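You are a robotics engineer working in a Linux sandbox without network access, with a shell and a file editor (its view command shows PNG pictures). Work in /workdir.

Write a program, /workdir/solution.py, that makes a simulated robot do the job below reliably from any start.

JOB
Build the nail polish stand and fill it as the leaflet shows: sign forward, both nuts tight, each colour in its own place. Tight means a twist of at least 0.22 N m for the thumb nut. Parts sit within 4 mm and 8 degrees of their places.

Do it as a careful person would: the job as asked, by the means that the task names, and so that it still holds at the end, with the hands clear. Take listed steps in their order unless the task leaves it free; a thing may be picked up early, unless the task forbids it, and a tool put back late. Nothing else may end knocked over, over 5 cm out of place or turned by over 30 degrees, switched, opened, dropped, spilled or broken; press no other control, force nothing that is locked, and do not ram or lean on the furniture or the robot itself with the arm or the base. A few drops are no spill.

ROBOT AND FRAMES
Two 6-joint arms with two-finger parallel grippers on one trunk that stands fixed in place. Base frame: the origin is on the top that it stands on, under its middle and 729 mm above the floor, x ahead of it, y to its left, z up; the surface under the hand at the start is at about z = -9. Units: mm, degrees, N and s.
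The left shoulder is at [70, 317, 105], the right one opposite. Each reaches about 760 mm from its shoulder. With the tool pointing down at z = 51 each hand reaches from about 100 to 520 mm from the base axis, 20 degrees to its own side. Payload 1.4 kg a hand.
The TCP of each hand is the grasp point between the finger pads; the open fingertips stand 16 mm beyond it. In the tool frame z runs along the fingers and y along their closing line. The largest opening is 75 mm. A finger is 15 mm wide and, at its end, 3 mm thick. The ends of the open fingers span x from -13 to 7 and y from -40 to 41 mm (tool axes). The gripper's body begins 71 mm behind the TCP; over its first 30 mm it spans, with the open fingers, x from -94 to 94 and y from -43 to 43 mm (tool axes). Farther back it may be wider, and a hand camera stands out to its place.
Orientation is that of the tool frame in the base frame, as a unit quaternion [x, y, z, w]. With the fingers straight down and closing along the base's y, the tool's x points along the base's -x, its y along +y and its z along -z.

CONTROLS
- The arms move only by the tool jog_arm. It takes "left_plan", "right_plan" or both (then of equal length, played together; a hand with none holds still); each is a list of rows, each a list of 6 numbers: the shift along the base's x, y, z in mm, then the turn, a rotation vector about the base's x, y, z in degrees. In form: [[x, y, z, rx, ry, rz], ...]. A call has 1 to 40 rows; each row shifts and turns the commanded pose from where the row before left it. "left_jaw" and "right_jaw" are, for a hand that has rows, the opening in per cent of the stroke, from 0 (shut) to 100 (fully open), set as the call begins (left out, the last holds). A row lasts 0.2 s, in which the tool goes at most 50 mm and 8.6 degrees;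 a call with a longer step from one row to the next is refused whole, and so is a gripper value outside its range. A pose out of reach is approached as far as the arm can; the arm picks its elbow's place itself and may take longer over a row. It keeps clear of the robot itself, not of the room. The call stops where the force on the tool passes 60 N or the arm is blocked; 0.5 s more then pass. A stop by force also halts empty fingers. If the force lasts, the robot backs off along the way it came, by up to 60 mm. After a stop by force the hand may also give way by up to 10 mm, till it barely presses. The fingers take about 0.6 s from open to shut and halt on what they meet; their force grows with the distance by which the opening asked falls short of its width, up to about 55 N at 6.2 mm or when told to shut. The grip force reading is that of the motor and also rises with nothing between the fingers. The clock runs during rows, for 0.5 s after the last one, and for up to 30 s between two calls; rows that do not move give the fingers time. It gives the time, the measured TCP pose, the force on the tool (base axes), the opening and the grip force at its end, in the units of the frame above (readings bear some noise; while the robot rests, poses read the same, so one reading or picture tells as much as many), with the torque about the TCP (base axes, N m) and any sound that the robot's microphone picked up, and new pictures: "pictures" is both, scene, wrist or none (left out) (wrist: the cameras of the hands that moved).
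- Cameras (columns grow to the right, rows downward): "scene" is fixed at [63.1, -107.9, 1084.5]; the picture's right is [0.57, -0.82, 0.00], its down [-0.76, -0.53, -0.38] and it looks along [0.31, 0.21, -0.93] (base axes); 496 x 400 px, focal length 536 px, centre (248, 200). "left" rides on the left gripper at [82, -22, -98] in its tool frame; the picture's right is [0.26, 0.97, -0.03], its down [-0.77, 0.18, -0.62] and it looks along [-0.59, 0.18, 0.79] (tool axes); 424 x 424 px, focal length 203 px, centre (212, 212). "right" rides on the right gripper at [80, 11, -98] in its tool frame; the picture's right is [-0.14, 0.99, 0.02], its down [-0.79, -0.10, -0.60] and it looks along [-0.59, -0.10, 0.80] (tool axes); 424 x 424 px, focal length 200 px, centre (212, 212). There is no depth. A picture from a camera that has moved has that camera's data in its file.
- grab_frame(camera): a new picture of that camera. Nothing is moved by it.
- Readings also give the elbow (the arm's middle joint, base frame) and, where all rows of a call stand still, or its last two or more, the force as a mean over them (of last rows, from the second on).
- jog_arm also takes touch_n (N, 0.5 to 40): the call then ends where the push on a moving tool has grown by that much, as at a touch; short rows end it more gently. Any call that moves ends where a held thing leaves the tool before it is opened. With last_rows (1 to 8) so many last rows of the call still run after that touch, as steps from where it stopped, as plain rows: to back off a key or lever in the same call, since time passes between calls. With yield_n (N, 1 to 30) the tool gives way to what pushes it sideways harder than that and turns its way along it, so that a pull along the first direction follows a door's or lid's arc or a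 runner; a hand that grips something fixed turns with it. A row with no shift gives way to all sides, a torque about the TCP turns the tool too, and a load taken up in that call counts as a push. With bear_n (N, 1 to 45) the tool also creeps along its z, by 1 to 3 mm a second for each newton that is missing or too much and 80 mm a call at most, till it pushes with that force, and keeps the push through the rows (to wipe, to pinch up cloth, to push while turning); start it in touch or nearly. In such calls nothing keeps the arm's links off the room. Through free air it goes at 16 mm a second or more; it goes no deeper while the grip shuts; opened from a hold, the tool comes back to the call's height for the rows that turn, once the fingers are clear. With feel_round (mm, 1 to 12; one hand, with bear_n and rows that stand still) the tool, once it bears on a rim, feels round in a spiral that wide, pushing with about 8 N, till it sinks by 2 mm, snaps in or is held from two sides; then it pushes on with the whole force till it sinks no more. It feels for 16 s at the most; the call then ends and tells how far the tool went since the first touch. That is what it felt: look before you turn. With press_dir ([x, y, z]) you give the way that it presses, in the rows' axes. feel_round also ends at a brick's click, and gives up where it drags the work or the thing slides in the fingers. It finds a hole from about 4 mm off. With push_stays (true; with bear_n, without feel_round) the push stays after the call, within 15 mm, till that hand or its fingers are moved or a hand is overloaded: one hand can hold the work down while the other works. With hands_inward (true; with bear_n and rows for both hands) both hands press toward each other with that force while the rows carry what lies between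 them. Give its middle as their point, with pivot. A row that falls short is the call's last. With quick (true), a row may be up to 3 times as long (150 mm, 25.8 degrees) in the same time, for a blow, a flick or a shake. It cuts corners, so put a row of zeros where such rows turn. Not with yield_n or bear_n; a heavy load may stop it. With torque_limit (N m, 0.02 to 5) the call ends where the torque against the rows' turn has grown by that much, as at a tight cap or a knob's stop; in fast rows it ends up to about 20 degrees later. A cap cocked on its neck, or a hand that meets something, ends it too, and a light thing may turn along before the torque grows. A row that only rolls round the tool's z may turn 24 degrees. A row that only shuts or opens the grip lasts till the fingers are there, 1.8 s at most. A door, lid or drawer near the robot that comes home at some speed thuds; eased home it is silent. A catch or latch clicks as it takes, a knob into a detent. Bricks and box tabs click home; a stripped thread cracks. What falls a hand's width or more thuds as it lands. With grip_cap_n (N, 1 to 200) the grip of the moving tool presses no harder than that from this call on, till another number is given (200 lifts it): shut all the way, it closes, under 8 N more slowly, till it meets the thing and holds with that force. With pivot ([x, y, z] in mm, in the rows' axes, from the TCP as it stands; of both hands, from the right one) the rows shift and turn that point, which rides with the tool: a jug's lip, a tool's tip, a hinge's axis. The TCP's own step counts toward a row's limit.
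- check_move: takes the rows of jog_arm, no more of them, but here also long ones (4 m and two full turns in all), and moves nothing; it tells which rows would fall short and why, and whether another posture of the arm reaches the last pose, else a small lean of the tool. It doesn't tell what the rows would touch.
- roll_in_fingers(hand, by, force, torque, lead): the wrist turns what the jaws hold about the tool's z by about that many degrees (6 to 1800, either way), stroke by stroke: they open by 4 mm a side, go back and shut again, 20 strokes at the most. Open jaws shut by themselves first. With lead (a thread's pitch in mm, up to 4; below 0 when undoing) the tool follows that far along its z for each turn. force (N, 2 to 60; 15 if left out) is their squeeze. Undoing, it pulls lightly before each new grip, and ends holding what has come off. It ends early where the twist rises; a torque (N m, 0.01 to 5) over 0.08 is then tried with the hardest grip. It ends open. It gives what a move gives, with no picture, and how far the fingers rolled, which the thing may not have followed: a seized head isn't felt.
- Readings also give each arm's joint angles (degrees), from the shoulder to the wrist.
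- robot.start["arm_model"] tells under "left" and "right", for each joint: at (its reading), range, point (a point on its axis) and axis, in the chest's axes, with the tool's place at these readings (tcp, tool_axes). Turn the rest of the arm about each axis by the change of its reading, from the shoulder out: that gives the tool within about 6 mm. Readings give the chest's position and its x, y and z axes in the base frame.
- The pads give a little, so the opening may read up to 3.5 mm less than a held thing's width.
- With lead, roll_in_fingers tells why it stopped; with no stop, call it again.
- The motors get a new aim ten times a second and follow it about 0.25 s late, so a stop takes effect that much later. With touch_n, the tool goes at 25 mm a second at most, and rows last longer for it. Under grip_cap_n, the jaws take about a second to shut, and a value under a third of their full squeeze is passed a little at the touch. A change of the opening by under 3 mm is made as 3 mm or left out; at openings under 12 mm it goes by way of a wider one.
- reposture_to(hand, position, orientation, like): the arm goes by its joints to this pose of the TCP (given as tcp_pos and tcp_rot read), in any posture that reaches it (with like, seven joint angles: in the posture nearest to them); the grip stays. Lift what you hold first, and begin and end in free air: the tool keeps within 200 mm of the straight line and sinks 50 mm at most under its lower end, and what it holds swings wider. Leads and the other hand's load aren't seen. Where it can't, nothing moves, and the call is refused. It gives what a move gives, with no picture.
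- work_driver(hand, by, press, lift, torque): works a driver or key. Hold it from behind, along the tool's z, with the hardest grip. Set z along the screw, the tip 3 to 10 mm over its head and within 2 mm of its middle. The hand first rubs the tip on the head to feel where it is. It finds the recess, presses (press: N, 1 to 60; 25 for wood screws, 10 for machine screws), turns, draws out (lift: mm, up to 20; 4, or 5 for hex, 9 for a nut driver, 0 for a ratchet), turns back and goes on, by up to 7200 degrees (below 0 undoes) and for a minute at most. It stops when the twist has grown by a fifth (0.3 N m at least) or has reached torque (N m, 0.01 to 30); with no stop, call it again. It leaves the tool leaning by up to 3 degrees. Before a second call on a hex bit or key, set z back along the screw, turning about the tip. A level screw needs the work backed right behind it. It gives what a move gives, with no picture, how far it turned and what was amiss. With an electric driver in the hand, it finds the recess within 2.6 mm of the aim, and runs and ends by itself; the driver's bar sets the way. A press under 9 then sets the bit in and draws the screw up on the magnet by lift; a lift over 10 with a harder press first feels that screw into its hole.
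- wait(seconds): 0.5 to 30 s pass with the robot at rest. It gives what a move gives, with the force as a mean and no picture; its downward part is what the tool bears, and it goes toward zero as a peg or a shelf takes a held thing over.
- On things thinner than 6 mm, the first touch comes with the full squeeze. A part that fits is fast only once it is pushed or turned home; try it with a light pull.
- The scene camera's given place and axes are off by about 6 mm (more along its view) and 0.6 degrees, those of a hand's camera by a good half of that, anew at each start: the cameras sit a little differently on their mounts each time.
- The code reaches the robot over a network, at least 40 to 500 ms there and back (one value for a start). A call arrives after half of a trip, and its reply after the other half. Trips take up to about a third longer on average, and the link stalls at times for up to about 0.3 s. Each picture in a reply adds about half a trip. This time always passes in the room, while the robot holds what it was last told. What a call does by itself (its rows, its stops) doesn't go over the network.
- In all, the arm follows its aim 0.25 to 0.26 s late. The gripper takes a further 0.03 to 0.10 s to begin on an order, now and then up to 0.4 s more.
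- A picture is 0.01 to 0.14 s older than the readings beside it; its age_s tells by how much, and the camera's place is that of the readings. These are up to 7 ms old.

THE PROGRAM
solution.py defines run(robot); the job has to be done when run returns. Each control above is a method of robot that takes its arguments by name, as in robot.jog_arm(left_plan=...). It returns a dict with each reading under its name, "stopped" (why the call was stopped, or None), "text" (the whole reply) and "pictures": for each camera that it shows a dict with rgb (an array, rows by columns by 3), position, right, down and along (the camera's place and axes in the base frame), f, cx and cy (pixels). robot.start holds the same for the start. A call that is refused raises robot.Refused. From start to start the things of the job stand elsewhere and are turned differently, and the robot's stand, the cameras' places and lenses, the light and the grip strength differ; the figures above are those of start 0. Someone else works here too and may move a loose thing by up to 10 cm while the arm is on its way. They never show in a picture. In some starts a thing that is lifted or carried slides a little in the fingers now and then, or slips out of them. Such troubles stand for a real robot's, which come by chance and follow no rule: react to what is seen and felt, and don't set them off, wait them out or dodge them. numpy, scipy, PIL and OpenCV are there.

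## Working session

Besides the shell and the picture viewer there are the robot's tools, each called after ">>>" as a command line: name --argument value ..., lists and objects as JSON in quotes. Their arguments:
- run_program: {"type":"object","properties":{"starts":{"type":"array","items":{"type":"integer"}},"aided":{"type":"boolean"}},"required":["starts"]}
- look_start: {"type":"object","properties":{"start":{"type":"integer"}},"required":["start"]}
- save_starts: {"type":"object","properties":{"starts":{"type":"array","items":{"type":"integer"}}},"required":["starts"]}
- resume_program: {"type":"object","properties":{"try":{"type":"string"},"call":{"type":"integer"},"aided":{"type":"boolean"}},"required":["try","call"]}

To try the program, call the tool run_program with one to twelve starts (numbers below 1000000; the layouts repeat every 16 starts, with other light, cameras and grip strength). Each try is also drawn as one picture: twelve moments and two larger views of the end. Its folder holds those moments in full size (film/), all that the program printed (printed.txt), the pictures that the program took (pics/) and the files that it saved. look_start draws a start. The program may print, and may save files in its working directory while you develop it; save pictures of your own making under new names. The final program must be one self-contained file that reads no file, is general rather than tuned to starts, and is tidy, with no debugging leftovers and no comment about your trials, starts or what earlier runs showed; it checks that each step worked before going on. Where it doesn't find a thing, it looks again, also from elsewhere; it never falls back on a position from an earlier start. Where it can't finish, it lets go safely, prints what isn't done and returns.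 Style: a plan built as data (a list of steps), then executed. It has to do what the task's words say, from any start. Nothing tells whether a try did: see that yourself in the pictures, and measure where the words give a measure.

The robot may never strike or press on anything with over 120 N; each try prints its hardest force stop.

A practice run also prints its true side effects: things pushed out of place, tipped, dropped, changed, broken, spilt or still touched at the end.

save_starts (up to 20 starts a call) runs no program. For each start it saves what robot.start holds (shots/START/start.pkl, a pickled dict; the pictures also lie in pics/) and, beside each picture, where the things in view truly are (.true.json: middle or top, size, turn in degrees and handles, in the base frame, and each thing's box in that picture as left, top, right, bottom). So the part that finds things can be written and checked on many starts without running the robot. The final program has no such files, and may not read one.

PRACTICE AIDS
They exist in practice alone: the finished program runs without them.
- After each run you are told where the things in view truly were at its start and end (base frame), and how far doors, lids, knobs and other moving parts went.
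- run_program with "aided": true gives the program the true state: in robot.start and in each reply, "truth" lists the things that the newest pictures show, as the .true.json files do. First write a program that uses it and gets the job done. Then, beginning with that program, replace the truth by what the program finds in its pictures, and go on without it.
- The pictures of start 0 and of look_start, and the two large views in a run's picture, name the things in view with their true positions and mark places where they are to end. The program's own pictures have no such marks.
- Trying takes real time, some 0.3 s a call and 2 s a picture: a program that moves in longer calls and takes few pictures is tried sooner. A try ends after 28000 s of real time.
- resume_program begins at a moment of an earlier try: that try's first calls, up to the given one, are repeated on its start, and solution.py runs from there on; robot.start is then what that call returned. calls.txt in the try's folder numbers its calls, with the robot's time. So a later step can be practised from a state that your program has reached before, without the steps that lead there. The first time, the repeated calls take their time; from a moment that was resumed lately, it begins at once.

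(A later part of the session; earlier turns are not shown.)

```bash
cd /workdir && cat src/kin.py src/calib.py
```

```text
import math
import time

import cv2
import numpy as np
from scipy import linalg, ndimage, optimize, spatial
from scipy.spatial.transform import Rotation

# ---------------------------------------------------------------- poses

EX, EY, EZ = np.eye(3)


def rot(vector):
    """Rotation matrix of a rotation vector given in degrees."""
    return cv2.Rodrigues(np.radians(np.asarray(vector, float)))[0]


def rotvec(matrix):
    """Rotation vector, in degrees, of a rotation matrix or a pose."""
    return Rotation.from_matrix(matrix[:3, :3]).as_rotvec(degrees=True)


def pose(position=(0, 0, 0), rotation=None):
    result = np.eye(4)
    result[:3, 3] = position
    if rotation is not None:
        result[:3, :3] = rotation
    return result


def inv(T):
    return pose(-T[:3, :3].T @ T[:3, 3], T[:3, :3].T)


def apply(T, points):
    return np.asarray(points, float) @ T[:3, :3].T + T[:3, 3]


def shifted(T, shift):
    return pose(T[:3, 3] + shift, T[:3, :3])


def unit(vector):
    return np.asarray(vector, float) / max(np.linalg.norm(vector), 1e-12)


def wrap(angle, period=360.0):
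    return (angle + period / 2) % period - period / 2


def yaw_of(T):
    return math.degrees(math.atan2(T[1, 0] - T[0, 1], T[0, 0] + T[1, 1]))


def hand_turn(yaw, lean=0.0, roll=0.0):
    """Tool axes: fingers down, leaning away from the camera by lean, then turned by yaw."""
    return rot(EZ * yaw) @ rot(EX * roll) @ rot(-EY * lean) @ np.diag([-1.0, 1.0, -1.0])


# ---------------------------------------------------------------- arm kinematics

ARM_FOOT = {"left": np.array([60.0, 300.0, 105.0]), "right": np.array([60.0, -300.0, 105.0])}
JOINT_SIGN = {"left": np.array([-1, 1, 1, 1, 1, 1.0]), "right": np.array([1, 1, 1, 1, -1, -1.0])}
JOINT_ZERO = np.array([0, 0, 90, 90, 90, 0.0])
JOINT_LOW = np.array([-148, -88, -88, -178, -88, -118.0])
JOINT_HIGH = np.array([148, 118, 85, -2, 88, 118.0])
JOINT_AXES = (EZ, EY, EY, EY, EX, EZ)
LINKS = np.array([[20, 0, 0], [0, 0, 264], [245, 0, 60], [0, 0, -74], [0, 0, 0], [-44, 0, -166.3]])


def chain(side, q):
    """Poses of the six links, each at its joint, and of the tool."""
    T, frames = pose(ARM_FOOT[side]), []
    for angle, axis, link in zip(q, JOINT_AXES, LINKS):
        T = T @ pose(rotation=rot(axis * angle))
        frames.append(T)
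        T = T @ pose(link)
    return frames + [T @ pose(rotation=hand_turn(0))]


def joints_for(side, T):
    """Joint angles for a tool pose, and how much farther the arm could stretch."""
    R = T[:3, :3] @ np.diag([-1.0, 1.0, -1.0])
    wrist = T[:3, 3] - R @ LINKS[5] - ARM_FOOT[side]
    swing = math.atan2(wrist[1], wrist[0])
    M = rot(-EZ * math.degrees(swing)) @ R
    pitch = math.atan2(M[0, 2], M[2, 2])
    q5 = math.asin(max(-1.0, min(1.0, -M[1, 2])))
    q6 = math.atan2(M[1, 0], M[1, 1])
    out = math.hypot(wrist[0], wrist[1]) + 74 * math.sin(pitch) - 20
    up = wrist[2] + 74 * math.cos(pitch)
    upper, fore, span = 264.0, math.hypot(245, 60), math.hypot(out, up)
    spare = upper + fore - 6 - span
    span = max(30.0, min(span, upper + fore - 0.01))
    q2 = math.atan2(out, up) - math.acos((upper ** 2 + span ** 2 - fore ** 2) / (2 * upper * span))
    bend = math.acos((span ** 2 - upper ** 2 - fore ** 2) / (2 * upper * fore))
    q3 = bend - math.atan2(245, 60)
    q = np.degrees([swing, q2, q3, pitch - q2 - q3, q5, q6])
    return q, spare


# ---------------------------------------------------------------- where the hands truly are

SIDES = ("left", "right")
LINK_MASSES = ((1, (0, 0, 130), 1.47), (2, (120, 0, 55), 0.98), (3, (55, 0, -60), 0.47),
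               (4, (0, 0, -35), 0.4), (5, (0, 0, -90), 0.6))
SLACK_SIGMA = np.array([0.6, 0.6, 0.6, 0.15, 0.15, 0.15])


def cross(a, b):
    a, b = np.asarray(a, float), np.asarray(b, float)
    return a[..., [1, 2, 0]] * b[..., [2, 0, 1]] - a[..., [2, 0, 1]] * b[..., [1, 2, 0]]


def nudged(T, step):
    """A pose shifted and turned about its own origin."""
    return pose(T[:3, 3] + step[:3], rot(step[3:]) @ T[:3, :3])


def difference(A, B):
    """The step that takes pose B to pose A."""
    return np.r_[A[:3, 3] - B[:3, 3], rotvec(A[:3, :3] @ B[:3, :3].T)]


def twists(centre, axes=np.eye(3)):
    """Twists about the base origin (columns) of shifts along the axes and turns about centre."""
    J = np.zeros((6, 6))
    J[:3, :3] = axes
    J[3:, 3:] = np.radians(axes)
    J[:3, 3:] = cross(centre, J[3:, 3:].T).T
    return J


def read_pose(reply, side):
    return pose(reply[side + "_tcp_pos"], Rotation.from_quat(reply[side + "_tcp_rot"]).as_matrix())


def camera_pose(picture):
    U, _, V = np.linalg.svd(np.array([picture["right"], picture["down"], picture["along"]], float).T)
    return pose(picture["position"], U @ V)


class Calibration:
    """An arm's errors: joint zeros, sag and play under its own weight, its foot and its camera's mount."""

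    SIGMA = np.array([1.0, 1.0, 1.0, 2.5, 2.5, 2.5, 0.03, 0.04, 0.15, 0.25, 0.12, 0.12, 0.12, 0.08,
                      6, 6, 6, 0.3, 0.3, 0.1, 3, 3, 3, 0.25, 0.25, 0.25])

    def __init__(self, side, start):
        self.side = side
        self.joint = np.r_[np.zeros(6), 0.055, 0.06, 0.38, 0.45, 0.15, 0.15, 0.15, 0.07]
        self.foot = pose(ARM_FOOT[side])
        self.mount = inv(read_pose(start, side)) @ camera_pose(start["pictures"][side])
        self.slack = np.zeros(6)

    def step(self, change):
        self.joint = self.joint + change[:14]
        self.foot = nudged(self.foot, change[14:20])
        self.mount = nudged(self.mount, change[20:])

    def _terms(self, q):
        frames = chain(self.side, q)
        points = np.array([F[:3, 3] for F in frames[:6]])
        axes = np.array([F[:3, :3] @ axis for F, axis in zip(frames, JOINT_AXES)])
        torque = np.zeros(6)
        for link, centre, mass in LINK_MASSES:
            lever = apply(frames[link], centre) - points[:link + 1]
            torque[:link + 1] += (cross(lever, -0.00981 * mass * EZ) * axes[:link + 1]).sum(1)
        basis = np.hstack([np.eye(6), np.diag(torque)[:, 1:5], np.diag(np.tanh(torque / 0.1))[:, 1:5]])
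        return basis, np.radians(np.vstack([cross(points, axes).T, axes.T]))

    def tool(self, q, slack=None):
        """The true tool pose at these joint readings, and its twists by the joint and foot terms."""
        basis, screws = self._terms(q)
        T = self.foot @ pose(-ARM_FOOT[self.side]) @ chain(self.side, q + basis @ self.joint)[-1]
        return nudged(T, self.slack if slack is None else slack), np.hstack([screws @ basis, twists(self.foot[:3, 3])])

    def true_joints(self, q):
        return q + self._terms(q)[0] @ self.joint

    def readings_for(self, T):
        """The joint readings at which the tool truly has this pose, and their margin to the limits."""
        true, spare = joints_for(self.side, pose(ARM_FOOT[self.side]) @ inv(self.foot) @ nudged(T, -self.slack))
        q = true - self._terms(true - self.joint[:6])[0] @ self.joint
        return q, min(spare, (q - JOINT_LOW).min(), (JOINT_HIGH - q).min())


class Shot:
    """A hand camera's picture with the readings of both arms."""

    def __init__(self, reply, side, calibrations):
        picture = reply["pictures"][side]
        self.side, self.calibrations = side, calibrations
        self.rgb = np.ascontiguousarray(picture["rgb"], np.uint8)
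        self.f = float(picture["f"])
        self.centre = np.array([picture["cx"], picture["cy"]]) - 0.5
        self.q = {s: joints_for(s, read_pose(reply, s))[0] for s in SIDES}
        self.width = {s: reply[s + "_width"] for s in SIDES}
        self.slack = {s: calibrations[s].slack for s in SIDES}
        self.maps = {}
        self.refresh()

    def refresh(self, sides=SIDES):
        self.tool = getattr(self, "tool", {})
        self.tool.update({s: self.calibrations[s].tool(self.q[s], self.slack[s]) for s in sides})
        self.camera = self.tool[self.side][0] @ self.calibrations[self.side].mount

    def project(self, points):
        local = (np.asarray(points, float) - self.camera[:3, 3]) @ self.camera[:3, :3]
        return local[..., :2] / np.maximum(local[..., 2:], 1e-3) * self.f + self.centre

    def rays(self, pixels):
        flat = (np.asarray(pixels, float) - self.centre) / self.f
        return np.concatenate([flat, np.ones_like(flat[..., :1])], -1) @ self.camera[:3, :3].T

    def inside(self, pixels, border=3):
        return ((pixels >= border) & (pixels <= np.array(self.rgb.shape[1::-1]) - 1 - border)).all(-1)


def feature_tracks(shots, features, tolerance):
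    """Rows (shot, track, x, y) of picture features that several shots show."""
    parent = {}

    def root(key):
        while parent.setdefault(key, key) != key:
            key = parent[key]
        return key

    rays = [shot.rays(pixels) for shot, (pixels, _) in zip(shots, features)]
    rays = [(r / np.linalg.norm(r, axis=1, keepdims=True)).astype(np.float32) for r in rays]
    flat = [(pixels - shot.centre) / shot.f for shot, (pixels, _) in zip(shots, features)]
    for i, a in enumerate(shots):
        for j, b in enumerate(shots[:i]):
            if a.camera[:3, 2] @ b.camera[:3, 2] < 0.1 or min(len(flat[i]), len(flat[j])) < 10:
                continue
            normal = cross(unit(a.camera[:3, 3] - b.camera[:3, 3]), rays[i]).astype(np.float32)
            alike = (features[i][1] @ features[j][1].T) * (np.abs(normal @ rays[j].T) < tolerance)
            own, other, best = np.arange(len(alike)), alike.argmax(1), alike.max(1)
            mutual = alike.argmax(0)[other] == own
            alike[own, other] = 0
            own = own[mutual & (best > 0.9) & (1 - best < 0.6 * (1 - alike.max(1)))]
            if tolerance > 0.05:
                if len(own) < 14:
                    continue
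                matrix, kept = cv2.findEssentialMat(flat[i][own], flat[j][other[own]], np.eye(3),
                                                    cv2.USAC_MAGSAC, 0.99, 0.004)
                if matrix is None or kept.sum() < 12:
                    continue
                own = own[kept[:, 0] > 0]
            for k in own:
                parent[root((i, k))] = root((j, other[k]))
    groups = {}
    for key in list(parent):
        groups.setdefault(root(key), []).append(key)
    groups = [g for g in groups.values() if len({i for i, _ in g}) == len(g)]
    return np.array([(i, n, *flat[i][k]) for n, g in enumerate(groups) for i, k in g]).reshape(-1, 4)


class Bundle:
    """Feature tracks as evidence on the poses of the cameras that saw them."""

    def __init__(self, shots, tracks):
        self.shots = shots
        self.shot, self.point, self.seen = tracks[:, 0].astype(int), tracks[:, 1].astype(int), tracks[:, 2:]
        first = np.unique(self.point, return_index=True)[1]
        self.anchor = self.shot[first][self.point]
        self.place = np.c_[self.seen[first], np.full(len(first), 0.3)]
        self.f = np.array([s.f for s in shots])[self.shot]
        self.error = np.zeros(len(tracks))

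    def _linearise(self):
        cameras = np.array([s.camera for s in self.shots])
        R, B = cameras[self.shot, :3, :3], cameras[self.anchor, :3, :3]
        offset = (cameras[self.anchor, :3, 3] - cameras[self.shot, :3, 3]) / 300
        place = self.place[self.point]
        ray = np.einsum("nij,nj->ni", B[:, :, :2], place[:, :2]) + B[:, :, 2] + offset * place[:, 2:]
        local = np.einsum("nji,nj->ni", R, ray)
        depth = np.maximum(local[:, 2:], 0.05)
        miss = (local[:, :2] / depth - self.seen) * self.f[:, None]
        D = R.transpose(0, 2, 1)[:, :2] - (local[:, :2] / depth)[:, :, None] * R[:, None, :, 2]
        D = D * (self.f / depth[:, 0])[:, None, None]
        by_point = D @ np.concatenate([B[:, :, :2], offset[:, :, None]], 2)
        nearness = place[:, 2:] / 300
        by_camera = np.concatenate([-D * nearness[:, None],
                                    cross(D, (ray + cameras[self.shot, :3, 3] * nearness)[:, None])], 2)
        return miss, by_point, by_camera

    def equations(self, scale):
        """Normal equations in the cameras' twists, with the points solved for and taken out."""
        count, views = len(self.place), len(self.shots)

        def total(index, size, terms):
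            out = np.zeros((size,) + terms.shape[1:])
            np.add.at(out, index, terms)
            return out

        for reach in (30, 3, 1):
            miss, by_point, by_camera = self._linearise()
            self.error = np.linalg.norm(miss, axis=1)
            weight = (1 / (1 + (self.error / scale / reach) ** 2) / (1.5 * scale))[:, None, None] ** 2
            point_t = weight * by_point.transpose(0, 2, 1)
            inverse = np.linalg.inv(total(self.point, count, point_t @ by_point) + 0.1 * np.eye(3))
            slope = total(self.point, count, point_t @ miss[:, :, None])
            self.place -= (inverse @ slope)[:, :, 0]
        camera_t = weight * by_camera.transpose(0, 2, 1)
        mixed = np.zeros((views, count, 6, 3))
        mixed[self.shot, self.point] = camera_t @ by_point
        reduced = (mixed @ inverse).transpose(0, 2, 1, 3).reshape(views * 6, -1)
        H = linalg.block_diag(*total(self.shot, views, camera_t @ by_camera))
        g = total(self.shot, views, camera_t @ miss[:, :, None]).ravel()
        return H - reduced @ mixed.transpose(0, 2, 1, 3).reshape(views * 6, -1).T, g - reduced @ slope.ravel()

    def points(self):
        """The well-fitting tracked points that are near."""
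        first = np.unique(self.point, return_index=True)[1]
        good = (np.bincount(self.point, self.error < 0.7) >= 3) & (self.place[:, 2] > 0.3)
        cameras = np.array([s.camera for s in self.shots])[self.anchor[first][good]]
        local = np.c_[self.place[good, :2], np.ones(good.sum())] * 300 / self.place[good, 2:]
        return np.einsum("nij,nj->ni", cameras[:, :3, :3], local) + cameras[:, :3, 3]
```

```bash
cd /workdir && cat src/shape.py src/edges.py
```

```text
# ---------------------------------------------------------------- shapes

class Shape:
    """A rigid thing: solids for collisions and hiding, and edges to be found in pictures.

    An edge sample holds its point, its tangent, the normals and widths of the two faces
    that meet there, and the length of edge that it stands for.
    """

    def __init__(self, colour):
        self.colour = colour
        self.solids = np.zeros((0, 7))
        self.edges = np.zeros((0, 15))
        self.flanks = np.zeros((0, 5))

    def solid(self, low, high, is_round=False):
        low, high = np.array(low, float), np.array(high, float)
        self.solids = np.vstack([self.solids, np.r_[(low + high) / 2, np.abs(high - low) / 2, is_round]])
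        low, high = (self.solids[:, :3] - self.solids[:, 3:6]).min(0), (self.solids[:, :3] + self.solids[:, 3:6]).max(0)
        self.centre, self.half, self.radius = (low + high) / 2, (high - low) / 2, np.linalg.norm(high - low) / 2
        return self

    def line(self, a, b, first, second, widths=(50, 50), step=2.5):
        a, b = np.array(a, float), np.array(b, float)
        length = np.linalg.norm(b - a)
        count = max(1, int((length - 1) / (step if length < 60 else 1.6 * step)))
        along = (np.arange(count) + 1) / (count + 1)
        rest = np.r_[unit(b - a), first, second, widths, length / (count + 1)]
        self.edges = np.vstack([self.edges, np.c_[a + along[:, None] * (b - a), np.tile(rest, (count, 1))]])

    def outline(self, corners, normal, depth, face=50, hole=False, step=2.5):
        """The rim of a flat face, its corners counterclockwise about normal."""
        corners = np.array(corners, float)
        for a, b in zip(corners, np.roll(corners, -1, 0)):
            wall = unit(cross(b - a, normal)) * (-1 if hole else 1)
            self.line(a, b, normal, wall if depth else normal, (face, depth or face), step)

    def rectangle(self, x, y, half_x, half_y, z, depth, **options):
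        signs = ((-1, -1), (1, -1), (1, 1), (-1, 1))
        self.outline([(x + i * half_x, y + j * half_y, z) for i, j in signs], EZ, depth, **options)

    def prism(self, corners, normal, depth, face=50, step=2.5):
        """All edges of a flat face drawn out backwards by depth."""
        corners = np.array(corners, float)
        self.outline(corners, normal, depth, face, step=step)
        self.outline(corners[::-1] - depth * normal, -normal, depth, face, step=step)
        for a, b, c in zip(np.roll(corners, 1, 0), corners, np.roll(corners, -1, 0)):
            if cross(b - a, c - b) @ normal > 0:
                self.line(b, b - depth * normal, unit(cross(b - a, normal)), unit(cross(c - b, normal)),
                          (np.linalg.norm(b - a), np.linalg.norm(c - b)), step)

    def box(self, low, high, face=None, step=2.5):
        (x0, y0, z0), (x1, y1, z1) = low, high
        self.prism([(x0, y0, z1), (x1, y0, z1), (x1, y1, z1), (x0, y1, z1)], EZ, z1 - z0,
                   face or min(x1 - x0, y1 - y0), step)
        return self.solid(low, high)

    def ring(self, centre, radius, normal, depth, hole=False):
        count = int(max(12, radius * 2.4))
        for angle in np.arange(count) * 2 * math.pi / count:
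            out = np.array([math.cos(angle), math.sin(angle), 0])
            self.edges = np.vstack([self.edges, np.r_[centre + radius * out, cross(EZ, out), normal,
                                                      -out if hole else out, 2 * radius, depth, 6.3 * radius / count]])

    def flank(self, x, y, low, high):
        """The outline of an upright round wall between two (radius, z) pairs."""
        count = max(2, int((high[1] - low[1]) / 2))
        for t in (np.arange(count) + 0.5) / count:
            radius, z = np.array(low) * (1 - t) + np.array(high) * t
            self.flanks = np.vstack([self.flanks, (x, y, z, radius, (high[1] - low[1]) / count)])

    def post(self, x, y, radius, z0, z1):
        return self.solid((x - radius, y - radius, z0), (x + radius, y + radius, z1), True)

    def edges_from(self, eye):
        """All edge samples for an eye given in the shape's frame."""
        rows = [self.edges]
        toward = (eye - self.flanks[:, :3]) * (1, 1, 0)
        distance = np.maximum(np.linalg.norm(toward, axis=1, keepdims=True), 1e-6)
        toward, radius = toward / distance, self.flanks[:, 3:4]
        near = np.minimum(radius / distance, 1)
        for way in (-1, 1):
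            out = near * toward + way * np.sqrt(1 - near ** 2) * cross(EZ, toward)
            ones = np.ones_like(radius)
            rows.append(np.hstack([self.flanks[:, :3] + radius * out, ones * EZ, out + toward / 2, out - toward / 2,
                                   ones * (50, 50), self.flanks[:, 4:]])[near[:, 0] < 0.7])
        return np.vstack(rows)

    def hides(self, eye, points, shrink=0.25):
        """Whether a solid lies between the eye and each point, all in the shape's frame."""
        start = (eye - self.solids[:, :3])[:, None]
        half = self.solids[:, None, 3:6] - shrink
        ray = (points - eye + 1e-9)[None]
        near, far = -start / ray - half / np.abs(ray), -start / ray + half / np.abs(ray)
        for k in np.flatnonzero(self.solids[:, 6]):
            square = (ray[0, :, :2] ** 2).sum(1)
            middle = -(ray[0, :, :2] @ start[k, 0, :2]) / square
            room = middle ** 2 - (start[k, 0, :2] @ start[k, 0, :2] - half[k, 0, 0] ** 2) / square
            room = np.sign(room) * np.sqrt(np.abs(room))
            near[k, :, :2], far[k, :, :2] = (middle - room)[:, None], (middle + room)[:, None]
        return (np.maximum(near.max(2), 0) < np.minimum(far.min(2), 1)).any(0)

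    def distance(self, points):
        """Signed distance from each point, given in the shape's frame."""
        offset = np.abs(points[None] - self.solids[:, None, :3])
        for k in np.flatnonzero(self.solids[:, 6]):
            offset[k, :, 0], offset[k, :, 1] = np.hypot(offset[k, :, 0], offset[k, :, 1]), -99
        offset -= self.solids[:, None, 3:6]
        outside = np.maximum(offset, 0)
        return (np.sqrt(np.einsum("kni,kni->kn", outside, outside)) + np.minimum(offset.max(2), 0)).min(0)


# ---------------------------------------------------------------- edges in pictures

def sample(image, pixels):
    """Image values at any array of pixel positions."""
    flat = np.ascontiguousarray(pixels, np.float32).reshape(-1, 2)
    padded = np.resize(flat, (-(-max(len(flat), 1) // 512), 512, 2))
    values = cv2.remap(image, padded, None, cv2.INTER_LINEAR, borderMode=cv2.BORDER_REPLICATE)
    return values.reshape((-1,) + image.shape[2:])[:len(flat)].reshape(np.shape(pixels)[:-1] + image.shape[2:])


def hidden(eye, points, things, shrink=0.25):
    """Whether any of the (shape, pose) pairs stands between the eye and each point."""
    result = np.zeros(len(points), bool)
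    ray = points - eye
    square = (ray ** 2).sum(1)
    for shape, T in things:
        toward = apply(T, shape.centre) - eye
        along = np.clip(ray @ toward / square, 0, 1)
        close = ~result & (((along[:, None] * ray - toward) ** 2).sum(1) < (shape.radius - shrink) ** 2)
        if close.any():
            back = inv(T)
            result[close] = shape.hides(apply(back, eye), apply(back, points[close]), shrink)
    return result


class EdgeMatch:
    """The places in one shot where a shape's visible edges may lie.

    With a colour map only the outline is sought, where that map falls off; without one,
    every edge is sought where the picture changes.
    """

    def __init__(self, shot, shape, T, others, reach, colour_map=None, free=None):
        self.shot = shot
        eye = apply(inv(T), shot.camera[:3, 3])
        edges = shape.edges_from(eye)
        view = eye - edges[:, :3]
        distance = np.linalg.norm(view, axis=1, keepdims=True)
        facing = np.einsum("nki,ni->nk", edges[:, 6:12].reshape(-1, 2, 3), view / distance)
        breadth = facing * edges[:, 12:14] * shot.f / distance
        is_outline = facing.min(1) <= 0
        keep = np.where(is_outline, breadth.max(1) > 1.5, (breadth.min(1) > 2.2) & (colour_map is None))
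        points = apply(T, edges[:, :3])
        pixels = shot.project(points)
        keep &= shot.inside(pixels)
        if free is not None:
            keep[keep] = sample(free, pixels[keep]) > 0.9
        keep[keep] = ~hidden(shot.camera[:3, 3], points[keep], [(shape, T)])
        keep[keep] = ~hidden(shot.camera[:3, 3], points[keep], others)
        edges, points, pixels, is_outline = edges[keep], points[keep], pixels[keep], is_outline[keep]
        along = shot.project(points + edges[:, 3:6] @ T[:3, :3].T * 0.1) - pixels
        stretch = np.linalg.norm(along, axis=1, keepdims=True) + 1e-9
        along = along / stretch
        normal = along[:, ::-1] * (1, -1)
        outward = shot.project(points + (edges[:, 6:9] + edges[:, 9:12]) @ T[:3, :3].T * 0.1) - pixels
        normal *= np.where((normal * outward).sum(1) < 0, -1, 1)[:, None]
        self.kept = keep  # DEV
        self.points, self.pixels, self.normal, self.is_outline = edges[:, :3], pixels, normal, is_outline
        self.weight = np.minimum(1.0, edges[:, 14] * stretch[:, 0] / 0.3)
        self.miss = np.full(len(edges), 99.0)
        if len(edges):
            self._search(along, reach, colour_map, free)

    def _search(self, along, reach, colour_map, free):
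        step = 0.5 if colour_map is None else 1.0
        offsets = np.arange(-reach - 2 * step, reach + 2.1 * step, step)
        track = self.pixels[:, None] + offsets[:, None] * self.normal[:, None]
        spots = track + np.array([-1.0, 0, 1.0])[:, None, None, None] * along[:, None]
        if colour_map is None:
            profile = sample(self.shot.rgb, spots).astype(np.float32).mean(0)
            strength = np.linalg.norm(profile[:, 2:] - profile[:, :-2], axis=2) / 30
        else:
            profile = sample(colour_map, spots).mean(0)
            strength = (profile[:, :-2] - profile[:, 2:]) * 2
        left, middle, right = strength[:, :-2], strength[:, 1:-1], strength[:, 2:]
        peak = np.where((middle > left) & (middle >= right) & (middle > 0.2), middle, 0)
        if free is not None:
            peak = peak * (sample(free, track[:, 2:-2]) > 0.5)
        place = offsets[2:-2] + step * (right - left) / np.maximum(2 * (2 * middle - left - right), 1e-6)
        best = np.argsort(-peak, axis=1)[:, :3]
        self.strength = np.take_along_axis(peak, best, 1)
        self.found = np.where(self.strength > 0, np.take_along_axis(place, best, 1), 999)

    def equations(self, T, scale):
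        """Normal equations in the twist of the shape against the camera."""
        camera = self.shot.camera
        points = apply(T, self.points)
        pixels = self.shot.project(points)
        misses = ((pixels - self.pixels) * self.normal).sum(1)[:, None] - self.found
        merit = np.sqrt(self.strength) / (1 + (misses / scale / 2) ** 2)
        pick = np.arange(len(points)), merit.argmax(1)
        self.miss = misses[pick]
        weight = self.weight * np.minimum(self.strength[pick], 1) / (1 + (self.miss / scale) ** 2) ** 2 / scale ** 2
        depth = (points - camera[:3, 3]) @ camera[:3, 2]
        slope = np.c_[self.normal * self.shot.f, -((pixels - self.shot.centre) * self.normal).sum(1)]
        slope = slope @ camera[:3, :3].T / depth[:, None]
        J = np.c_[slope, cross(points, slope), self.is_outline, self.normal]
        H, g = J.T @ (weight[:, None] * J), J.T @ (weight * self.miss)
        bias = H[:6, 6:] @ np.linalg.inv(H[6:, 6:] + np.diag(1 / (np.array([0.35, 0.12, 0.12]) * scale) ** 2))
        return H[:6, :6] - bias @ H[6:, :6], g[:6] - bias @ g[6:]

    def support(self, within=0.8):
        """How much visible edge lies where it should, and how much there is."""
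        return np.array([self.weight @ (np.abs(self.miss) < within), self.weight.sum()])
```

```bash
cd /workdir && cat src/estimate.py src/hand.py
```

```text
# ---------------------------------------------------------------- the estimate of the scene

WIDE = ((24, 8.0, True), (14, 4.0, True), (7, 2.0, True), (3, 1.2, False), (2, 0.7, False))
NEAR = WIDE[2:]
FINE = ((4, 2.0, False),) + WIDE[3:]


class Thing:
    """A shape with its pose: in the base frame, or in the tool frame of the hand that holds it."""

    def __init__(self, name, shape, T):
        self.name, self.shape, self.T = name, shape, T
        self.holder = None
        self.index = None

    def pose_in(self, shot):
        return self.T if self.holder is None else shot.tool[self.holder][0] @ self.T


class Estimate:
    """An iterated Kalman filter over both arms' calibrations and the poses of all things."""

    def __init__(self, start):
        self.calibration = {side: Calibration(side, start) for side in SIDES}
        self.offset = {"left": 0, "right": 32}
        self.covariance = np.diag(np.tile(np.r_[Calibration.SIGMA, SLACK_SIGMA], 2) ** 2)
        self.things = []

    def doubt(self, thing, sigma, axes=np.eye(3), about=(0, 0, 0)):
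        """Take up a thing, or forget how well it was known; sigma holds along axes, at its point about."""
        if thing.index is None:
            thing.index = len(self.covariance)
            self.covariance = linalg.block_diag(self.covariance, np.eye(6))
        if thing not in self.things:
            self.things.append(thing)
        spread = linalg.block_diag(axes, axes)
        spread[:3, 3:] = cross(thing.T[:3, :3] @ about, np.radians(axes).T).T
        spread = spread * np.asarray(sigma, float)
        own = slice(thing.index, thing.index + 6)
        self.covariance[own] = self.covariance[:, own] = 0
        self.covariance[own, own] = spread @ spread.T

    def arm_moved(self, side, degrees):
        """The error that the calibration leaves changes as an arm moves."""
        kept = math.exp(-degrees / 25)
        own = slice(self.offset[side] + 26, self.offset[side] + 32)
        self.calibration[side].slack = self.calibration[side].slack * kept
        self.covariance[own] *= kept
        self.covariance[:, own] *= kept
        self.covariance[own, own] += np.diag(SLACK_SIGMA ** 2) * (1 - kept ** 2)

    def match(self, shot, thing, reach, by_colour=False):
        others = [(other.shape, other.pose_in(shot)) for other in self.things if other is not thing]
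        colours = colour_map(shot, thing.shape.colour) if by_colour else None
        return EdgeMatch(shot, thing.shape, thing.pose_in(shot), others, reach, colours, clear_of_hand(shot))

    def try_fit(self, shots, thing, schedule, sigma=None):
        """Fit one thing with the cameras held as they are; gives its support."""
        if sigma is None:
            own = slice(thing.index, thing.index + 6)
            firmness = np.linalg.inv(self.covariance[own, own] + np.diag(SLACK_SIGMA ** 2))
        else:
            firmness = np.diag(1 / np.asarray(sigma, float) ** 2)
        first, matches = thing.T, []
        for reach, scale, by_colour in schedule:
            matches = [m for m in (self.match(shot, thing, reach, by_colour) for shot in shots) if len(m.points) > 3]
            for _ in range(3):
                H, g = firmness.copy(), firmness @ difference(thing.T, first)
                for match in matches:
                    J = self._own_twists(thing, match.shot)
                    curve, slope = match.equations(thing.pose_in(match.shot), scale)
                    H, g = H + J.T @ curve @ J, g + J.T @ slope
                thing.T = nudged(thing.T, -np.linalg.solve(H, g))
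        return sum((match.support() for match in matches), np.zeros(2))

    @staticmethod
    def _own_twists(thing, shot):
        axes = np.eye(3) if thing.holder is None else shot.tool[thing.holder][0][:3, :3]
        return twists(thing.pose_in(shot)[:3, 3], axes)

    def update(self, shots, things, schedule=FINE, bundle=None, fingers=False):
        """Improve the whole estimate by what the shots show of the things."""
        known = len(self.covariance)
        slacks = {id(self.calibration[side].slack): (self.offset[side] + 26, self.calibration[side].slack)
                  for side in SIDES}
        for shot in shots:
            for slack in shot.slack.values():
                slacks.setdefault(id(slack), (known + 6 * (len(slacks) - 2), slack))
        past = [slack for index, slack in slacks.values() if index >= known]
        firmness = linalg.block_diag(np.linalg.inv(self.covariance), *[np.diag(SLACK_SIGMA ** -2)] * len(past))
        moved = np.concatenate([np.zeros(known)] + past)

        def of_tool(shot, side):
            J, at, slack_at = np.zeros((6, len(moved))), self.offset[side], slacks[id(shot.slack[side])][0]
            J[:, at:at + 20] = shot.tool[side][1]
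            J[:, slack_at:slack_at + 6] = twists(shot.tool[side][0][:3, 3])
            return J

        def of_camera(shot):
            J, at = of_tool(shot, shot.side), self.offset[shot.side] + 20
            J[:, at:at + 6] = twists(shot.camera[:3, 3], shot.tool[shot.side][0][:3, :3])
            return J

        def of_thing(shot, thing):
            J = np.zeros((6, len(moved))) if thing.holder is None else of_tool(shot, thing.holder)
            if thing.index is not None:
                J[:, thing.index:thing.index + 6] = self._own_twists(thing, shot)
            return J

        for shot in shots:
            shot.refresh()
        for reach, scale, by_colour in schedule:
            pairs = [(thing, self.match(shot, thing, reach, by_colour)) for shot in shots for thing in things]
            if fingers:
                pairs += [(finger, EdgeMatch(shot, finger.shape, finger.pose_in(shot), [], reach,
                                             colour_map(shot, "dark") if by_colour else None))
                          for shot in shots for finger in fingers_in(shot)]
            pairs = [(thing, match) for thing, match in pairs if len(match.points) > 3]
            for _ in range(3):
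                H, g = firmness.copy(), firmness @ moved
                if bundle is not None:
                    J = np.vstack([of_camera(shot) for shot in bundle.shots])
                    curve, slope = bundle.equations(scale)
                    H, g = H + J.T @ curve @ J, g + J.T @ slope
                for thing, match in pairs:
                    J = of_thing(match.shot, thing) - of_camera(match.shot)
                    used = np.flatnonzero(J.any(0))
                    curve, slope = match.equations(thing.pose_in(match.shot), scale)
                    H[np.ix_(used, used)] += J[:, used].T @ curve @ J[:, used]
                    g[used] += J[:, used].T @ slope
                step = -np.linalg.solve(H, g)
                moved += step
                for side, at in self.offset.items():
                    self.calibration[side].step(step[at:at + 26])
                for at, slack in slacks.values():
                    slack += step[at:at + 6]
                for thing in self.things:
                    thing.T = nudged(thing.T, step[thing.index:thing.index + 6])
                for shot in shots:
                    shot.refresh()
        covariance = np.linalg.inv(H)[:known, :known]
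        self.covariance = (covariance + covariance.T) / 2
        return {thing: sum((m.support() for t, m in pairs if t is thing), np.zeros(2)) for thing in things}


# ---------------------------------------------------------------- the hand in its own camera

# Cuts through a finger from its tip up: z, x of its back edge, thickness.
FINGER_CUTS = ((16, -6, 2.8), (-10, -29, 7.2), (-30, -50, 16), (-50, -76, 25), (-62, -97, 30), (-72, -97, 32))
FINGER_FRONT = 7.0


def finger_shape(way):
    """The edges of a finger that its hand's camera sees against the background."""
    shape = Shape("dark").solid((-97, -1, -110), (-96, 1, -109))
    shape.line((5.9, way * 3.36, 12.55), (6.1, way * 7.31, -10.45), EX, way * EY / 5 - EX)
    shape.line((6.1, way * 9.32, -15.45), (6.4, way * 22.11, -46.45), EX, way * EY / 5 - EX)
    shape.line((5.9, -way * 0.5, 15.75), (5.9, way * 1.5, 15.75), EX, EZ)
    shape.line((-7.2, -way * 0.17, 13.55), (-27.5, way * 0.57, -8.45), -way * EY, -EX)
    if way > 0:
        shape.line((6.4, -32, -62.95), (6.4, -25, -62.95), EX, EZ)
    return shape


FINGER_SHAPES = {way: finger_shape(way) for way in (-1, 1)}


def fingers_in(shot):
    fingers = [Thing("finger", shape, pose(way * EY * shot.width[shot.side] / 2))
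               for way, shape in FINGER_SHAPES.items()]
    for finger in fingers:
        finger.holder = shot.side
    return fingers


def hand_mask(shot):
    mask = np.zeros(shot.rgb.shape[:2], np.uint8)
    half = shot.width[shot.side] / 2
    pieces = [[(x, y, z) for x in (-97, 8) for y in (-45, 45) for z in (-63, -140)]]
    for way in (-1, 1):
        for cuts in zip(FINGER_CUTS, FINGER_CUTS[1:]):
            pieces.append([(x, way * (half + y), z) for z, back, thick in cuts
                           for x in (back, FINGER_FRONT - 1) for y in (0, thick)])
    for piece in pieces:
        pixels = np.clip(shot.project(apply(shot.tool[shot.side][0], piece)), -2000, 2000)
        cv2.fillConvexPoly(mask, cv2.convexHull(np.round(pixels).astype(np.int32)), 1)
    return mask


def clear_of_hand(shot):
    """1 where the shot shows something else than its own hand."""
    if "clear" not in shot.maps:
        shot.maps["clear"] = 1 - cv2.dilate(hand_mask(shot), np.ones((5, 5), np.uint8))
    return shot.maps["clear"]
```

```bash
cd /workdir/dev && cat u.py ex_base.py cal0.py geo.py pshapes.py geo2.py geo3.py
```

```text
import pickle,json,numpy as np,cv2
from PIL import Image
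np.set_printoptions(precision=2,suppress=True,linewidth=160)
def shot(i): return pickle.load(open(f'/workdir/shots/{i}/start.pkl','rb'))
def ray(p,u,v): 
    d=np.array(p['along'])+np.array(p['right'])*(u-p['cx'])/p['f']+np.array(p['down'])*(v-p['cy'])/p['f']; return np.array(p['position']),d
def hit(p,u,v,z):
    o,d=ray(p,u,v); return o+d*(z-o[2])/d[2]
def tile(ims,n,path,scale=1):
    h=max(i.shape[0] for i in ims);w=max(i.shape[1] for i in ims)
    M=np.zeros((h*((len(ims)+n-1)//n),w*n,3),np.uint8)
    for k,i in enumerate(ims):
        if i.ndim==2:i=np.dstack([i]*3)
        M[k//n*h:k//n*h+i.shape[0],k%n*w:k%n*w+i.shape[1]]=i
    if scale!=1: M=cv2.resize(M,None,fx=scale,fy=scale,interpolation=cv2.INTER_CUBIC if scale>1 else cv2.INTER_AREA)
    Image.fromarray(M).save(path)
def proj(v,P):
    L=(P-v['C'][:3,3])@v['C'][:3,:3];return L[...,:2]/np.maximum(L[...,2:],1e-3)*v['f']+211.5
def ortho(V,o,a,b,ra,rb,s=5,n=1,skip=0,grid=10,both=False):
    o,a,b=map(np.array,(o,a,b));A,B=np.meshgrid(np.arange(ra[0],ra[1],1/s),np.arange(rb[1],rb[0],-1/s));P=o+A[...,None]*a+B[...,None]*b
    nn=np.cross(a,b);sc=[]
    for v in V:
        p=P[::20,::20];uv=proj(v,p);d=v['C'][:3,3]-p;r=np.linalg.norm(d,axis=-1);c=d@nn/r
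        if both:c=abs(c)
        sc.append((((uv>0)&(uv<[424,215])).all(-1)).mean()**3*np.mean(c/r**2))
    ims=[cv2.remap(V[i]['rgb'],proj(V[i],P).astype(np.float32),None,cv2.INTER_CUBIC) for i in np.argsort(sc)[::-1][skip:skip+n]]
    im=np.median(ims,0).astype(np.uint8)
    for x in range(int(np.ceil(ra[0]/grid))*grid,ra[1],grid):
        c=int((x-ra[0])*s);im[::6,c]=(0,255,255);cv2.putText(im,str(x),(c+1,10),0,.35,(0,0,255))
    for y in range(int(np.ceil(rb[0]/grid+.01))*grid,rb[1],grid):
        c=int((rb[1]-y)*s);im[c,::6]=(0,255,255);cv2.putText(im,str(y),(0,c-1),0,.35,(0,0,255))
    return im

import pickle, os
LOG=[]
class A:
    def __init__(s,robot,side):
        s.r=robot;s.side=side;s.upd(robot.start);s.cmd=s.T.copy()
        p=robot.start['pictures'][side]
        s.cam=inv(s.T)@pose(p['position'],np.array([p['right'],p['down'],p['along']]).T)
    def upd(s,d):
        s.d=d;s.T=pose(d[s.side+'_tcp_pos'],Rotation.from_quat(d[s.side+'_tcp_rot']).as_matrix())
    def go(s,T,pic=None,tag='',step=40,still=1,**k):
        dp=T[:3,3]-s.cmd[:3,3];dr=rotvec(T@inv(s.cmd))
        n=max(1,int(np.ceil(max(np.linalg.norm(dp)/step,np.linalg.norm(dr)/8))))
        rows=[list(map(float,np.r_[dp,dr]/n))]*n+[[0.]*6]*still
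        if pic:k['pictures']=pic
        d=s.r.jog_arm(**{s.side+'_plan':rows},**k);s.upd(d);s.cmd=T.copy()
        print(s.side,tag,'t',d['time_s'],'margin %.1f'%joints_for(s.side,T)[1],'at',T[:3,3].round(0),'err',(s.T[:3,3]-T[:3,3]).round(1),rotvec(s.T@inv(T)).round(1),'dq',(joints_for(s.side,s.T)[0]-joints_for(s.side,T)[0]).round(2),'F',d[s.side+'_force'],d['stopped'])
        LOG.append(dict(tag=tag,side=s.side,cmd=T.copy(),d=d));return d
    def view(s,target,yaw,lean,dist,roll=0,up=0.35):
        R=hand_turn(yaw,lean,roll)
        p=apply(s.cam,unit([0,-up,1])*dist)
        return pose(np.array(target)-R@p,R)
def save(): pickle.dump(LOG,open('log.pkl','wb'))
from u import *
exec(open('../src/kin.py').read()+open('../src/calib.py').read())
import sys
def calib(run):
    L=pickle.load(open(f'../runs/{run}/log.pkl','rb'));st=shot(int(run.split('start')[1]))
    cal={s:Calibration(s,st) for s in SIDES}
    S=[Shot(e['d'],e['side'],cal) for e in L if e['d'].get('pictures')]
    for v in S:v.slack={s:np.zeros(6) for s in SIDES}
    sift=cv2.SIFT_create(700,contrastThreshold=0.02,enable_precise_upscale=True);F=[];M={}
    for s in SIDES:
        G=np.array([v.rgb.max(2) for v in S if v.side==s]);m=(np.percentile(G,80,axis=0)<95).astype(np.uint8);M[s]=cv2.dilate(m,np.ones((13,13),np.uint8))
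    for v in S:
        k,d=sift.detectAndCompute(cv2.cvtColor(v.rgb,cv2.COLOR_RGB2GRAY),(1-M[v.side])*255);F.append((np.array([a.pt for a in k]),np.sqrt(d/d.sum(1,keepdims=True))))
    n=52+6*len(S);dev=np.zeros(n);pw=1/np.r_[Calibration.SIGMA,Calibration.SIGMA,np.tile(SLACK_SIGMA,len(S))]**2
    for tol,scales in((.2,(10,7,5,3,2,1.5,1,1)),(.012,(1.5,1,.7,.5,.5,.5))):
        B=Bundle(S,feature_tracks(S,F,tol))
        for sc in scales:
            H,g=B.equations(sc);J=np.zeros((6*len(S),n))
            for i,v in enumerate(S):
                o=26*SIDES.index(v.side);T,Jt=v.tool[v.side]
                J[6*i:6*i+6,o:o+20]=Jt;J[6*i:6*i+6,o+20:o+26]=twists(v.camera[:3,3],T[:3,:3]);J[6*i:6*i+6,52+6*i:58+6*i]=twists(T[:3,3])
            A=J.T@H@J+np.diag(pw);d=-np.linalg.solve(A,J.T@g+pw*dev);dev+=d
            for k,s in enumerate(SIDES):cal[s].step(d[26*k:26*k+26])
            for i,v in enumerate(S):v.slack[v.side]+=d[52+6*i:58+6*i];v.refresh()
        print(len(B.error),np.median(B.error),(B.error<1).mean())
    print(cal['left'].joint,dev[14:26]);print(cal['right'].joint,dev[40:52]);print('slack',dev[52:].reshape(-1,6).std(0))
    return cal,S,B,L[0]['d'].get('truth')
if __name__=='__main__':
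  for run in sys.argv[1:]:
    cal,S,B,tr=calib(run);pickle.dump(([dict(rgb=v.rgb,f=v.f,C=v.camera,side=v.side) for v in S],tr,B.points()),open(run+'.cal','wb'))
from cal0 import *
CNT={};POS=[0,0]
def fixed(c):
    POS[1]+=1;return CNT.setdefault(tuple(POS),c)
for f in('../src/shape.py','../src/edges.py','pshapes.py'):exec(open(f).read().replace('count = max(','count = fixed(max(').replace('1.6 * step)))','1.6 * step))))').replace('low[1]) / 2))','low[1]) / 2)))').replace('count = int(max(12, radius * 2.4))','count = fixed(int(max(12, radius * 2.4)))').replace("def shapes(D):","def shapes(D):\n    POS[:]=['s',0]"))
def cmap(v,c):
    if 'ab' not in v.maps:
        L=np.log(cv2.GaussianBlur(v.rgb.astype(np.float32),(0,0),.7)+8);ab=L[...,[0,2]]-L[...,1:2];v.maps['ab']=ab-np.median(ab[v.free<.5],0)
    a,b=v.maps['ab'].transpose(2,0,1);s=lambda x:np.clip(x+.5,0,1)
    return {'pink':s((a-.15)/.1)*s((b+.05)/.1),'gold':s((-b-.5)/.2),'white':s((b+.15)/.1)*s((.15-a)/.1)}[c]
def fitpart(S,sh,T,others,sched,sig=(30,10)):
    for reach,sc,co in sched:
        M=[EdgeMatch(v,sh,T,others,reach,cmap(v,sh.colour) if co else None,v.free) for v in S];M=[m for m in M if len(m.points)>3]
        for it in range(4):
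            H,g=map(sum,zip(*[m.equations(T,sc) for m in M]));J=twists(T[:3,3]);T=nudged(T,-np.linalg.solve(J.T@H@J+np.diag(np.repeat(1/np.array(sig,float)**2,3)),J.T@g))
    s=sum(m.support() for m in M);return T,s
def draw(v,things,s=3,M=None):
    im=cv2.resize(v.rgb,None,fx=s,fy=s,interpolation=cv2.INTER_CUBIC)
    if M is None:
        M=[]
        for k,(sh,T) in enumerate(things):
            m=EdgeMatch(v,sh,T,things[:k]+things[k+1:],2,None,v.free)
            if len(m.points):m.equations(T,.6);M.append(m)
    for m in M:
        for p,e in zip(m.pixels,m.miss):cv2.circle(im,tuple(np.round((p+.5)*s-.5).astype(int)),1,(0,255,0) if abs(e)<.5 else (0,80,255) if abs(e)<1 else (255,0,0),-1)
    return im
SCH=[(25,8,1),(15,4,1),(8,2,1),(3,1.2,0),(2,.7,0)]
if __name__=='__main__':
  for run,bo in(('005_start0',(-133,15)),('005_start5',(-140,10)),('005_start2',(-145,17))):
    cal,S,B,tr=calib(run)
    for s in SIDES:
        G=np.array([v.rgb.max(2) for v in S if v.side==s]);m=cv2.dilate((np.percentile(G,80,axis=0)<95).astype(np.uint8),np.ones((9,9),np.uint8));m[330:,60:370]=1
        for v in S:
            if v.side==s:v.free=1-m.astype(np.float32)
    SH=shapes(D);P=[]
    for t in tr[:6]:
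        k=t['name'].split()[1];T=pose(t['centre'][:2]+[t['foot_top_z'][0]],rot(EZ*(t['yaw']+90)))
        T2,s=fitpart(S,SH[k],T,[],SCH);P.append([k,T2]);print(k,difference(T2,T),s)
    t=tr[0];T=pose(t['centre'],rot(EZ*t['yaw']))@pose([*bo,-82+10]);best=None
    for dy in(-20,0,20):
      for dx in(-15,15):
        T2,s=fitpart(S[:36:2],SH['base'],T@pose([dx,dy,0]),[],SCH)
        if best is None or s[0]>best[1][0]:best=T2,s
    print('base',best[0][:3,3],rotvec(best[0]),best[1]);P.append(['base',best[0]])
    for v in S:v.maps={}
    pickle.dump((cal,S,B,tr,P),open(run+'.geo','wb'))
D=dict(bx0=-87.,bx1=87.,by=118.,bt=10.,ry=100.,rh=14.,rw=9.3,rl=81.5,sw=3.4,sl=75.5,px=-78.,pw=4.,pl=50.,
 t=3.,x0=-75.,x1=75.,xp=59.,zp=144.,z3=76.,z2=52.,z1=28.,e3=13.,e2=-31.,c3=35.,c2=-9.,c1=-53.,tw=8.,th=12.,ch=2.,sr=2.5,sx=67.,sz=164.,
 hw=21.,hl=111.,ht=11.,pr=14.6,pp=45.,qy=100.,qw=3.6,ql=8.6,
 gw=9.,gl=111.,gt=6.,gr=3.3,gy=100.,f0=-2.,f1=2.,fl=65.,fh=42.,
 nr=12.,n0=6.,n1=16.,nh=2.5,nc=6.,
 br=14.,b0=3.,b1=32.,cr0=7.5,cr1=6.5,bh=69.)
def shapes(D):
    globals().update({'d_'+k:v for k,v in D.items()})
    b=Shape('gold');b.box((d_bx0,-d_by,-d_bt),(d_bx1,d_by,0));b.rectangle(d_px,0,d_pw,d_pl,0,0)
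    for y in(-d_ry,d_ry):
        b.box((-d_rl,y-d_rw,0),(d_rl,y+d_rw,d_rh),face=6);b.rectangle(0,y,d_sl,d_sw,d_rh,14,face=6,hole=True)
    s=Shape('pink');pr=[(d_x0,0),(d_x1,0),(d_x1,d_zp),(d_xp,d_zp)]
    s.solid((d_xp,-d_t,0),(d_x1,d_t,d_zp))
    for back,front,c,z in((d_xp,d_e3,d_c3,d_z3),(d_e3,d_e2,d_c2,d_z2),(d_e2,d_x0,d_c1,d_z1)):
        pr+=[(back,z),(c+d_tw,z),(c+d_tw,z+d_th-d_ch),(c+d_tw-d_ch,z+d_th),(c-d_tw+d_ch,z+d_th),(c-d_tw,z+d_th-d_ch),(c-d_tw,z),(front,z)]
        s.solid((front,-d_t,0),(d_x1,d_t,z));s.solid((c-d_tw,-d_t,0),(c+d_tw,d_t,z+d_th-1))
    s.prism([(x,-d_t,z) for x,z in pr],-EY,2*d_t);s.post(d_sx,0,d_sr,d_zp,d_sz);s.flank(d_sx,0,(d_sr,d_zp+3),(d_sr,d_sz-2))
    h=Shape('white');h.box((-d_hw,-d_hl,0),(d_hw,d_hl,d_ht))
    for k in(-1.5,-.5,.5,1.5):h.ring((0,k*d_pp,d_ht),d_pr,EZ,7,True)
    for y in(-d_qy,d_qy):h.rectangle(0,y,d_ql,d_qw,d_ht,11,hole=True)
    g=Shape('pink');g.box((-d_gw,-d_gl,0),(d_gw,d_gl,d_gt));g.box((d_f0,-d_fl,d_gt),(d_f1,d_fl,d_fh))
    for y in(-d_gy,d_gy):g.ring((0,y,d_gt),d_gr,EZ,6,True)
    n=Shape('gold');n.post(0,0,d_nr,d_n0,d_n1);n.post(0,0,d_nc,0,d_n0);n.ring((0,0,d_n1),d_nr,EZ,10);n.ring((0,0,d_n0),d_nr,-EZ,10);n.ring((0,0,d_n1),d_nh,EZ,10,True);n.flank(0,0,(d_nr,d_n0+1),(d_nr,d_n1-1))
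    return dict(base=b,side=s,shelf=h,sign=g,nut=n)
from geo import *
for f in('../src/estimate.py','../src/hand.py'):exec(open(f).read())
colour_map=lambda v,c:(-np.log(v.rgb.max(2)+10.)).astype(np.float32) if c=='dark' else cmap(v,c)
D.update(z3=74,z2=49,z1=24)
W=[]
for run in('005_start0','005_start5','005_start2'):
    cal,S,B,tr,P=pickle.load(open(run+'.geo','rb'));E=Estimate(shot(int(run[9:])));SH=shapes(D)
    for v in S:v.calibrations=E.calibration;v.slack['right' if v.side=='left' else 'left']=E.calibration['right' if v.side=='left' else 'left'].slack
    W.append((E,S,B,tr,P,cal))
def mk(D):
    SH=shapes(D);s=SH['side'];s.edges=s.edges[KEEP];return SH
KEEP=shapes(D)['side'].edges[:,2]>16
names=[k for k in D if k not in('x0','x1','zp','sz','hl','ht','gl','bt','t') and k[0]!='n' and k not in('br','b0','b1','cr0','cr1','bh')]+['bt']
for E,S,B,tr,P,cal in W:
    P0=E.covariance.copy();SH=mk(D)
    for s in SIDES:c=E.calibration[s];c.joint=cal[s].joint;c.foot=cal[s].foot;c.mount=cal[s].mount
    for v in S:v.refresh()
    for k,T in P:
        t=Thing(k,SH[k],T);E.doubt(t,[10]*3+[3]*3)
    for t in E.things[:2]:
        T0=t.T;best=[]
        for dz in range(-16,17,4):
            t.T=shifted(T0,EZ*dz);s=E.try_fit(S[:36:2],t,FINE);best.append((s[0],dz,t.T))
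        t.T=max(best)[2]
    E.update(S,E.things,FINE[1:],B,True)
    A=E.things[-1].T;G=pose([*A[:2,3],tr[0]['foot_top_z'][0]+10],rot(EZ*yaw_of(A)))@inv(A)
    for s in SIDES:E.calibration[s].foot=G@E.calibration[s].foot
    for t in E.things:t.T=G@t.T
    for v in S:v.refresh()
for rnd in range(4):
    SH=mk(D);dS=[mk({**D,k:D[k]+1e-4}) for k in names];n=len(names);H=np.eye(n)*.1;g=np.zeros(n);sc=(2,1,.7,.6)[rnd]
    for E,S,B,tr,P,cal in W:
        E.covariance[:64,:64]=P0
        for t in E.things:t.shape=SH[t.name];E.doubt(t,[10]*3+[3]*3 if t.name!='base' else [.01]*6)
        sup=E.update(S,E.things,FINE[1:],B,True)
        if rnd==3:
            for t,q in zip(E.things,tr[:6]+[tr[0]]):print(t.name,t.T[:3,3]-(q['centre'][:2]+[q['foot_top_z'][0]]),np.degrees(t.T[:2,2]),sup[t])
            for s in SIDES:print(E.calibration[s].joint,difference(E.calibration[s].foot,pose(ARM_FOOT[s])),np.std([v.slack[s] for v in S if v.side==s],0))
        for t in E.things:
            Ht=np.zeros((n+6,n+6));gt=np.zeros(n+6);act=[j for j in range(n) if not(np.array_equal(dS[j][t.name].edges,t.shape.edges) and np.array_equal(dS[j][t.name].flanks,t.shape.flanks))]
            for v in S:
                m=E.match(v,t,4 if rnd==0 else 2)
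                if len(m.points)<4:continue
                m.equations(t.T,sc);eye=apply(inv(t.T),v.camera[:3,3]);J=np.zeros((len(m.miss),n+6))
                for j in act:J[:,j]=((v.project(apply(t.T,dS[j][t.name].edges_from(eye)[m.kept,:3]))-m.pixels)*m.normal).sum(1)/1e-4
                for j in range(6):J[:,n+j]=((v.project(apply(nudged(t.T,np.eye(6)[j]*1e-4),m.points))-m.pixels)*m.normal).sum(1)/1e-4
                w=m.weight/(1+(m.miss/sc)**2)**2/sc**2*(np.linalg.norm(m.points-eye,axis=1)<260);Ht+=J.T@(w[:,None]*J);gt+=J.T@(w*m.miss)
            K=Ht[:n,n:]@np.linalg.inv(Ht[n:,n:]+1e-3*np.eye(6));H+=Ht[:n,:n]-K@Ht[n:,:n];g+=gt[:n]-K@gt[n:]
    d=-np.linalg.solve(H,g)
    for k,x in zip(names,d):D[k]+=1.3*x
print({k:round(float(D[k]),2) for k in names})
pickle.dump((D,[(E,S,B.points()) for E,S,B,*_ in W]),open('geo2.pkl','wb'))
from geo import *
for f in('../src/estimate.py','../src/hand.py'):exec(open(f).read())
colour_map=lambda v,c:(-np.log(v.rgb.max(2)+10.)).astype(np.float32) if c=='dark' else cmap(v,c)
import __main__;__main__.Estimate=Estimate;__main__.Thing=Thing
D,W=pickle.load(open('geo2.pkl','rb'))
def views(k,T=None):
    E,S,P=W[k];T=E.things[-1].T if T is None else T
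    return [dict(rgb=v.rgb,f=v.f,C=inv(T)@v.camera) for v in S]
```

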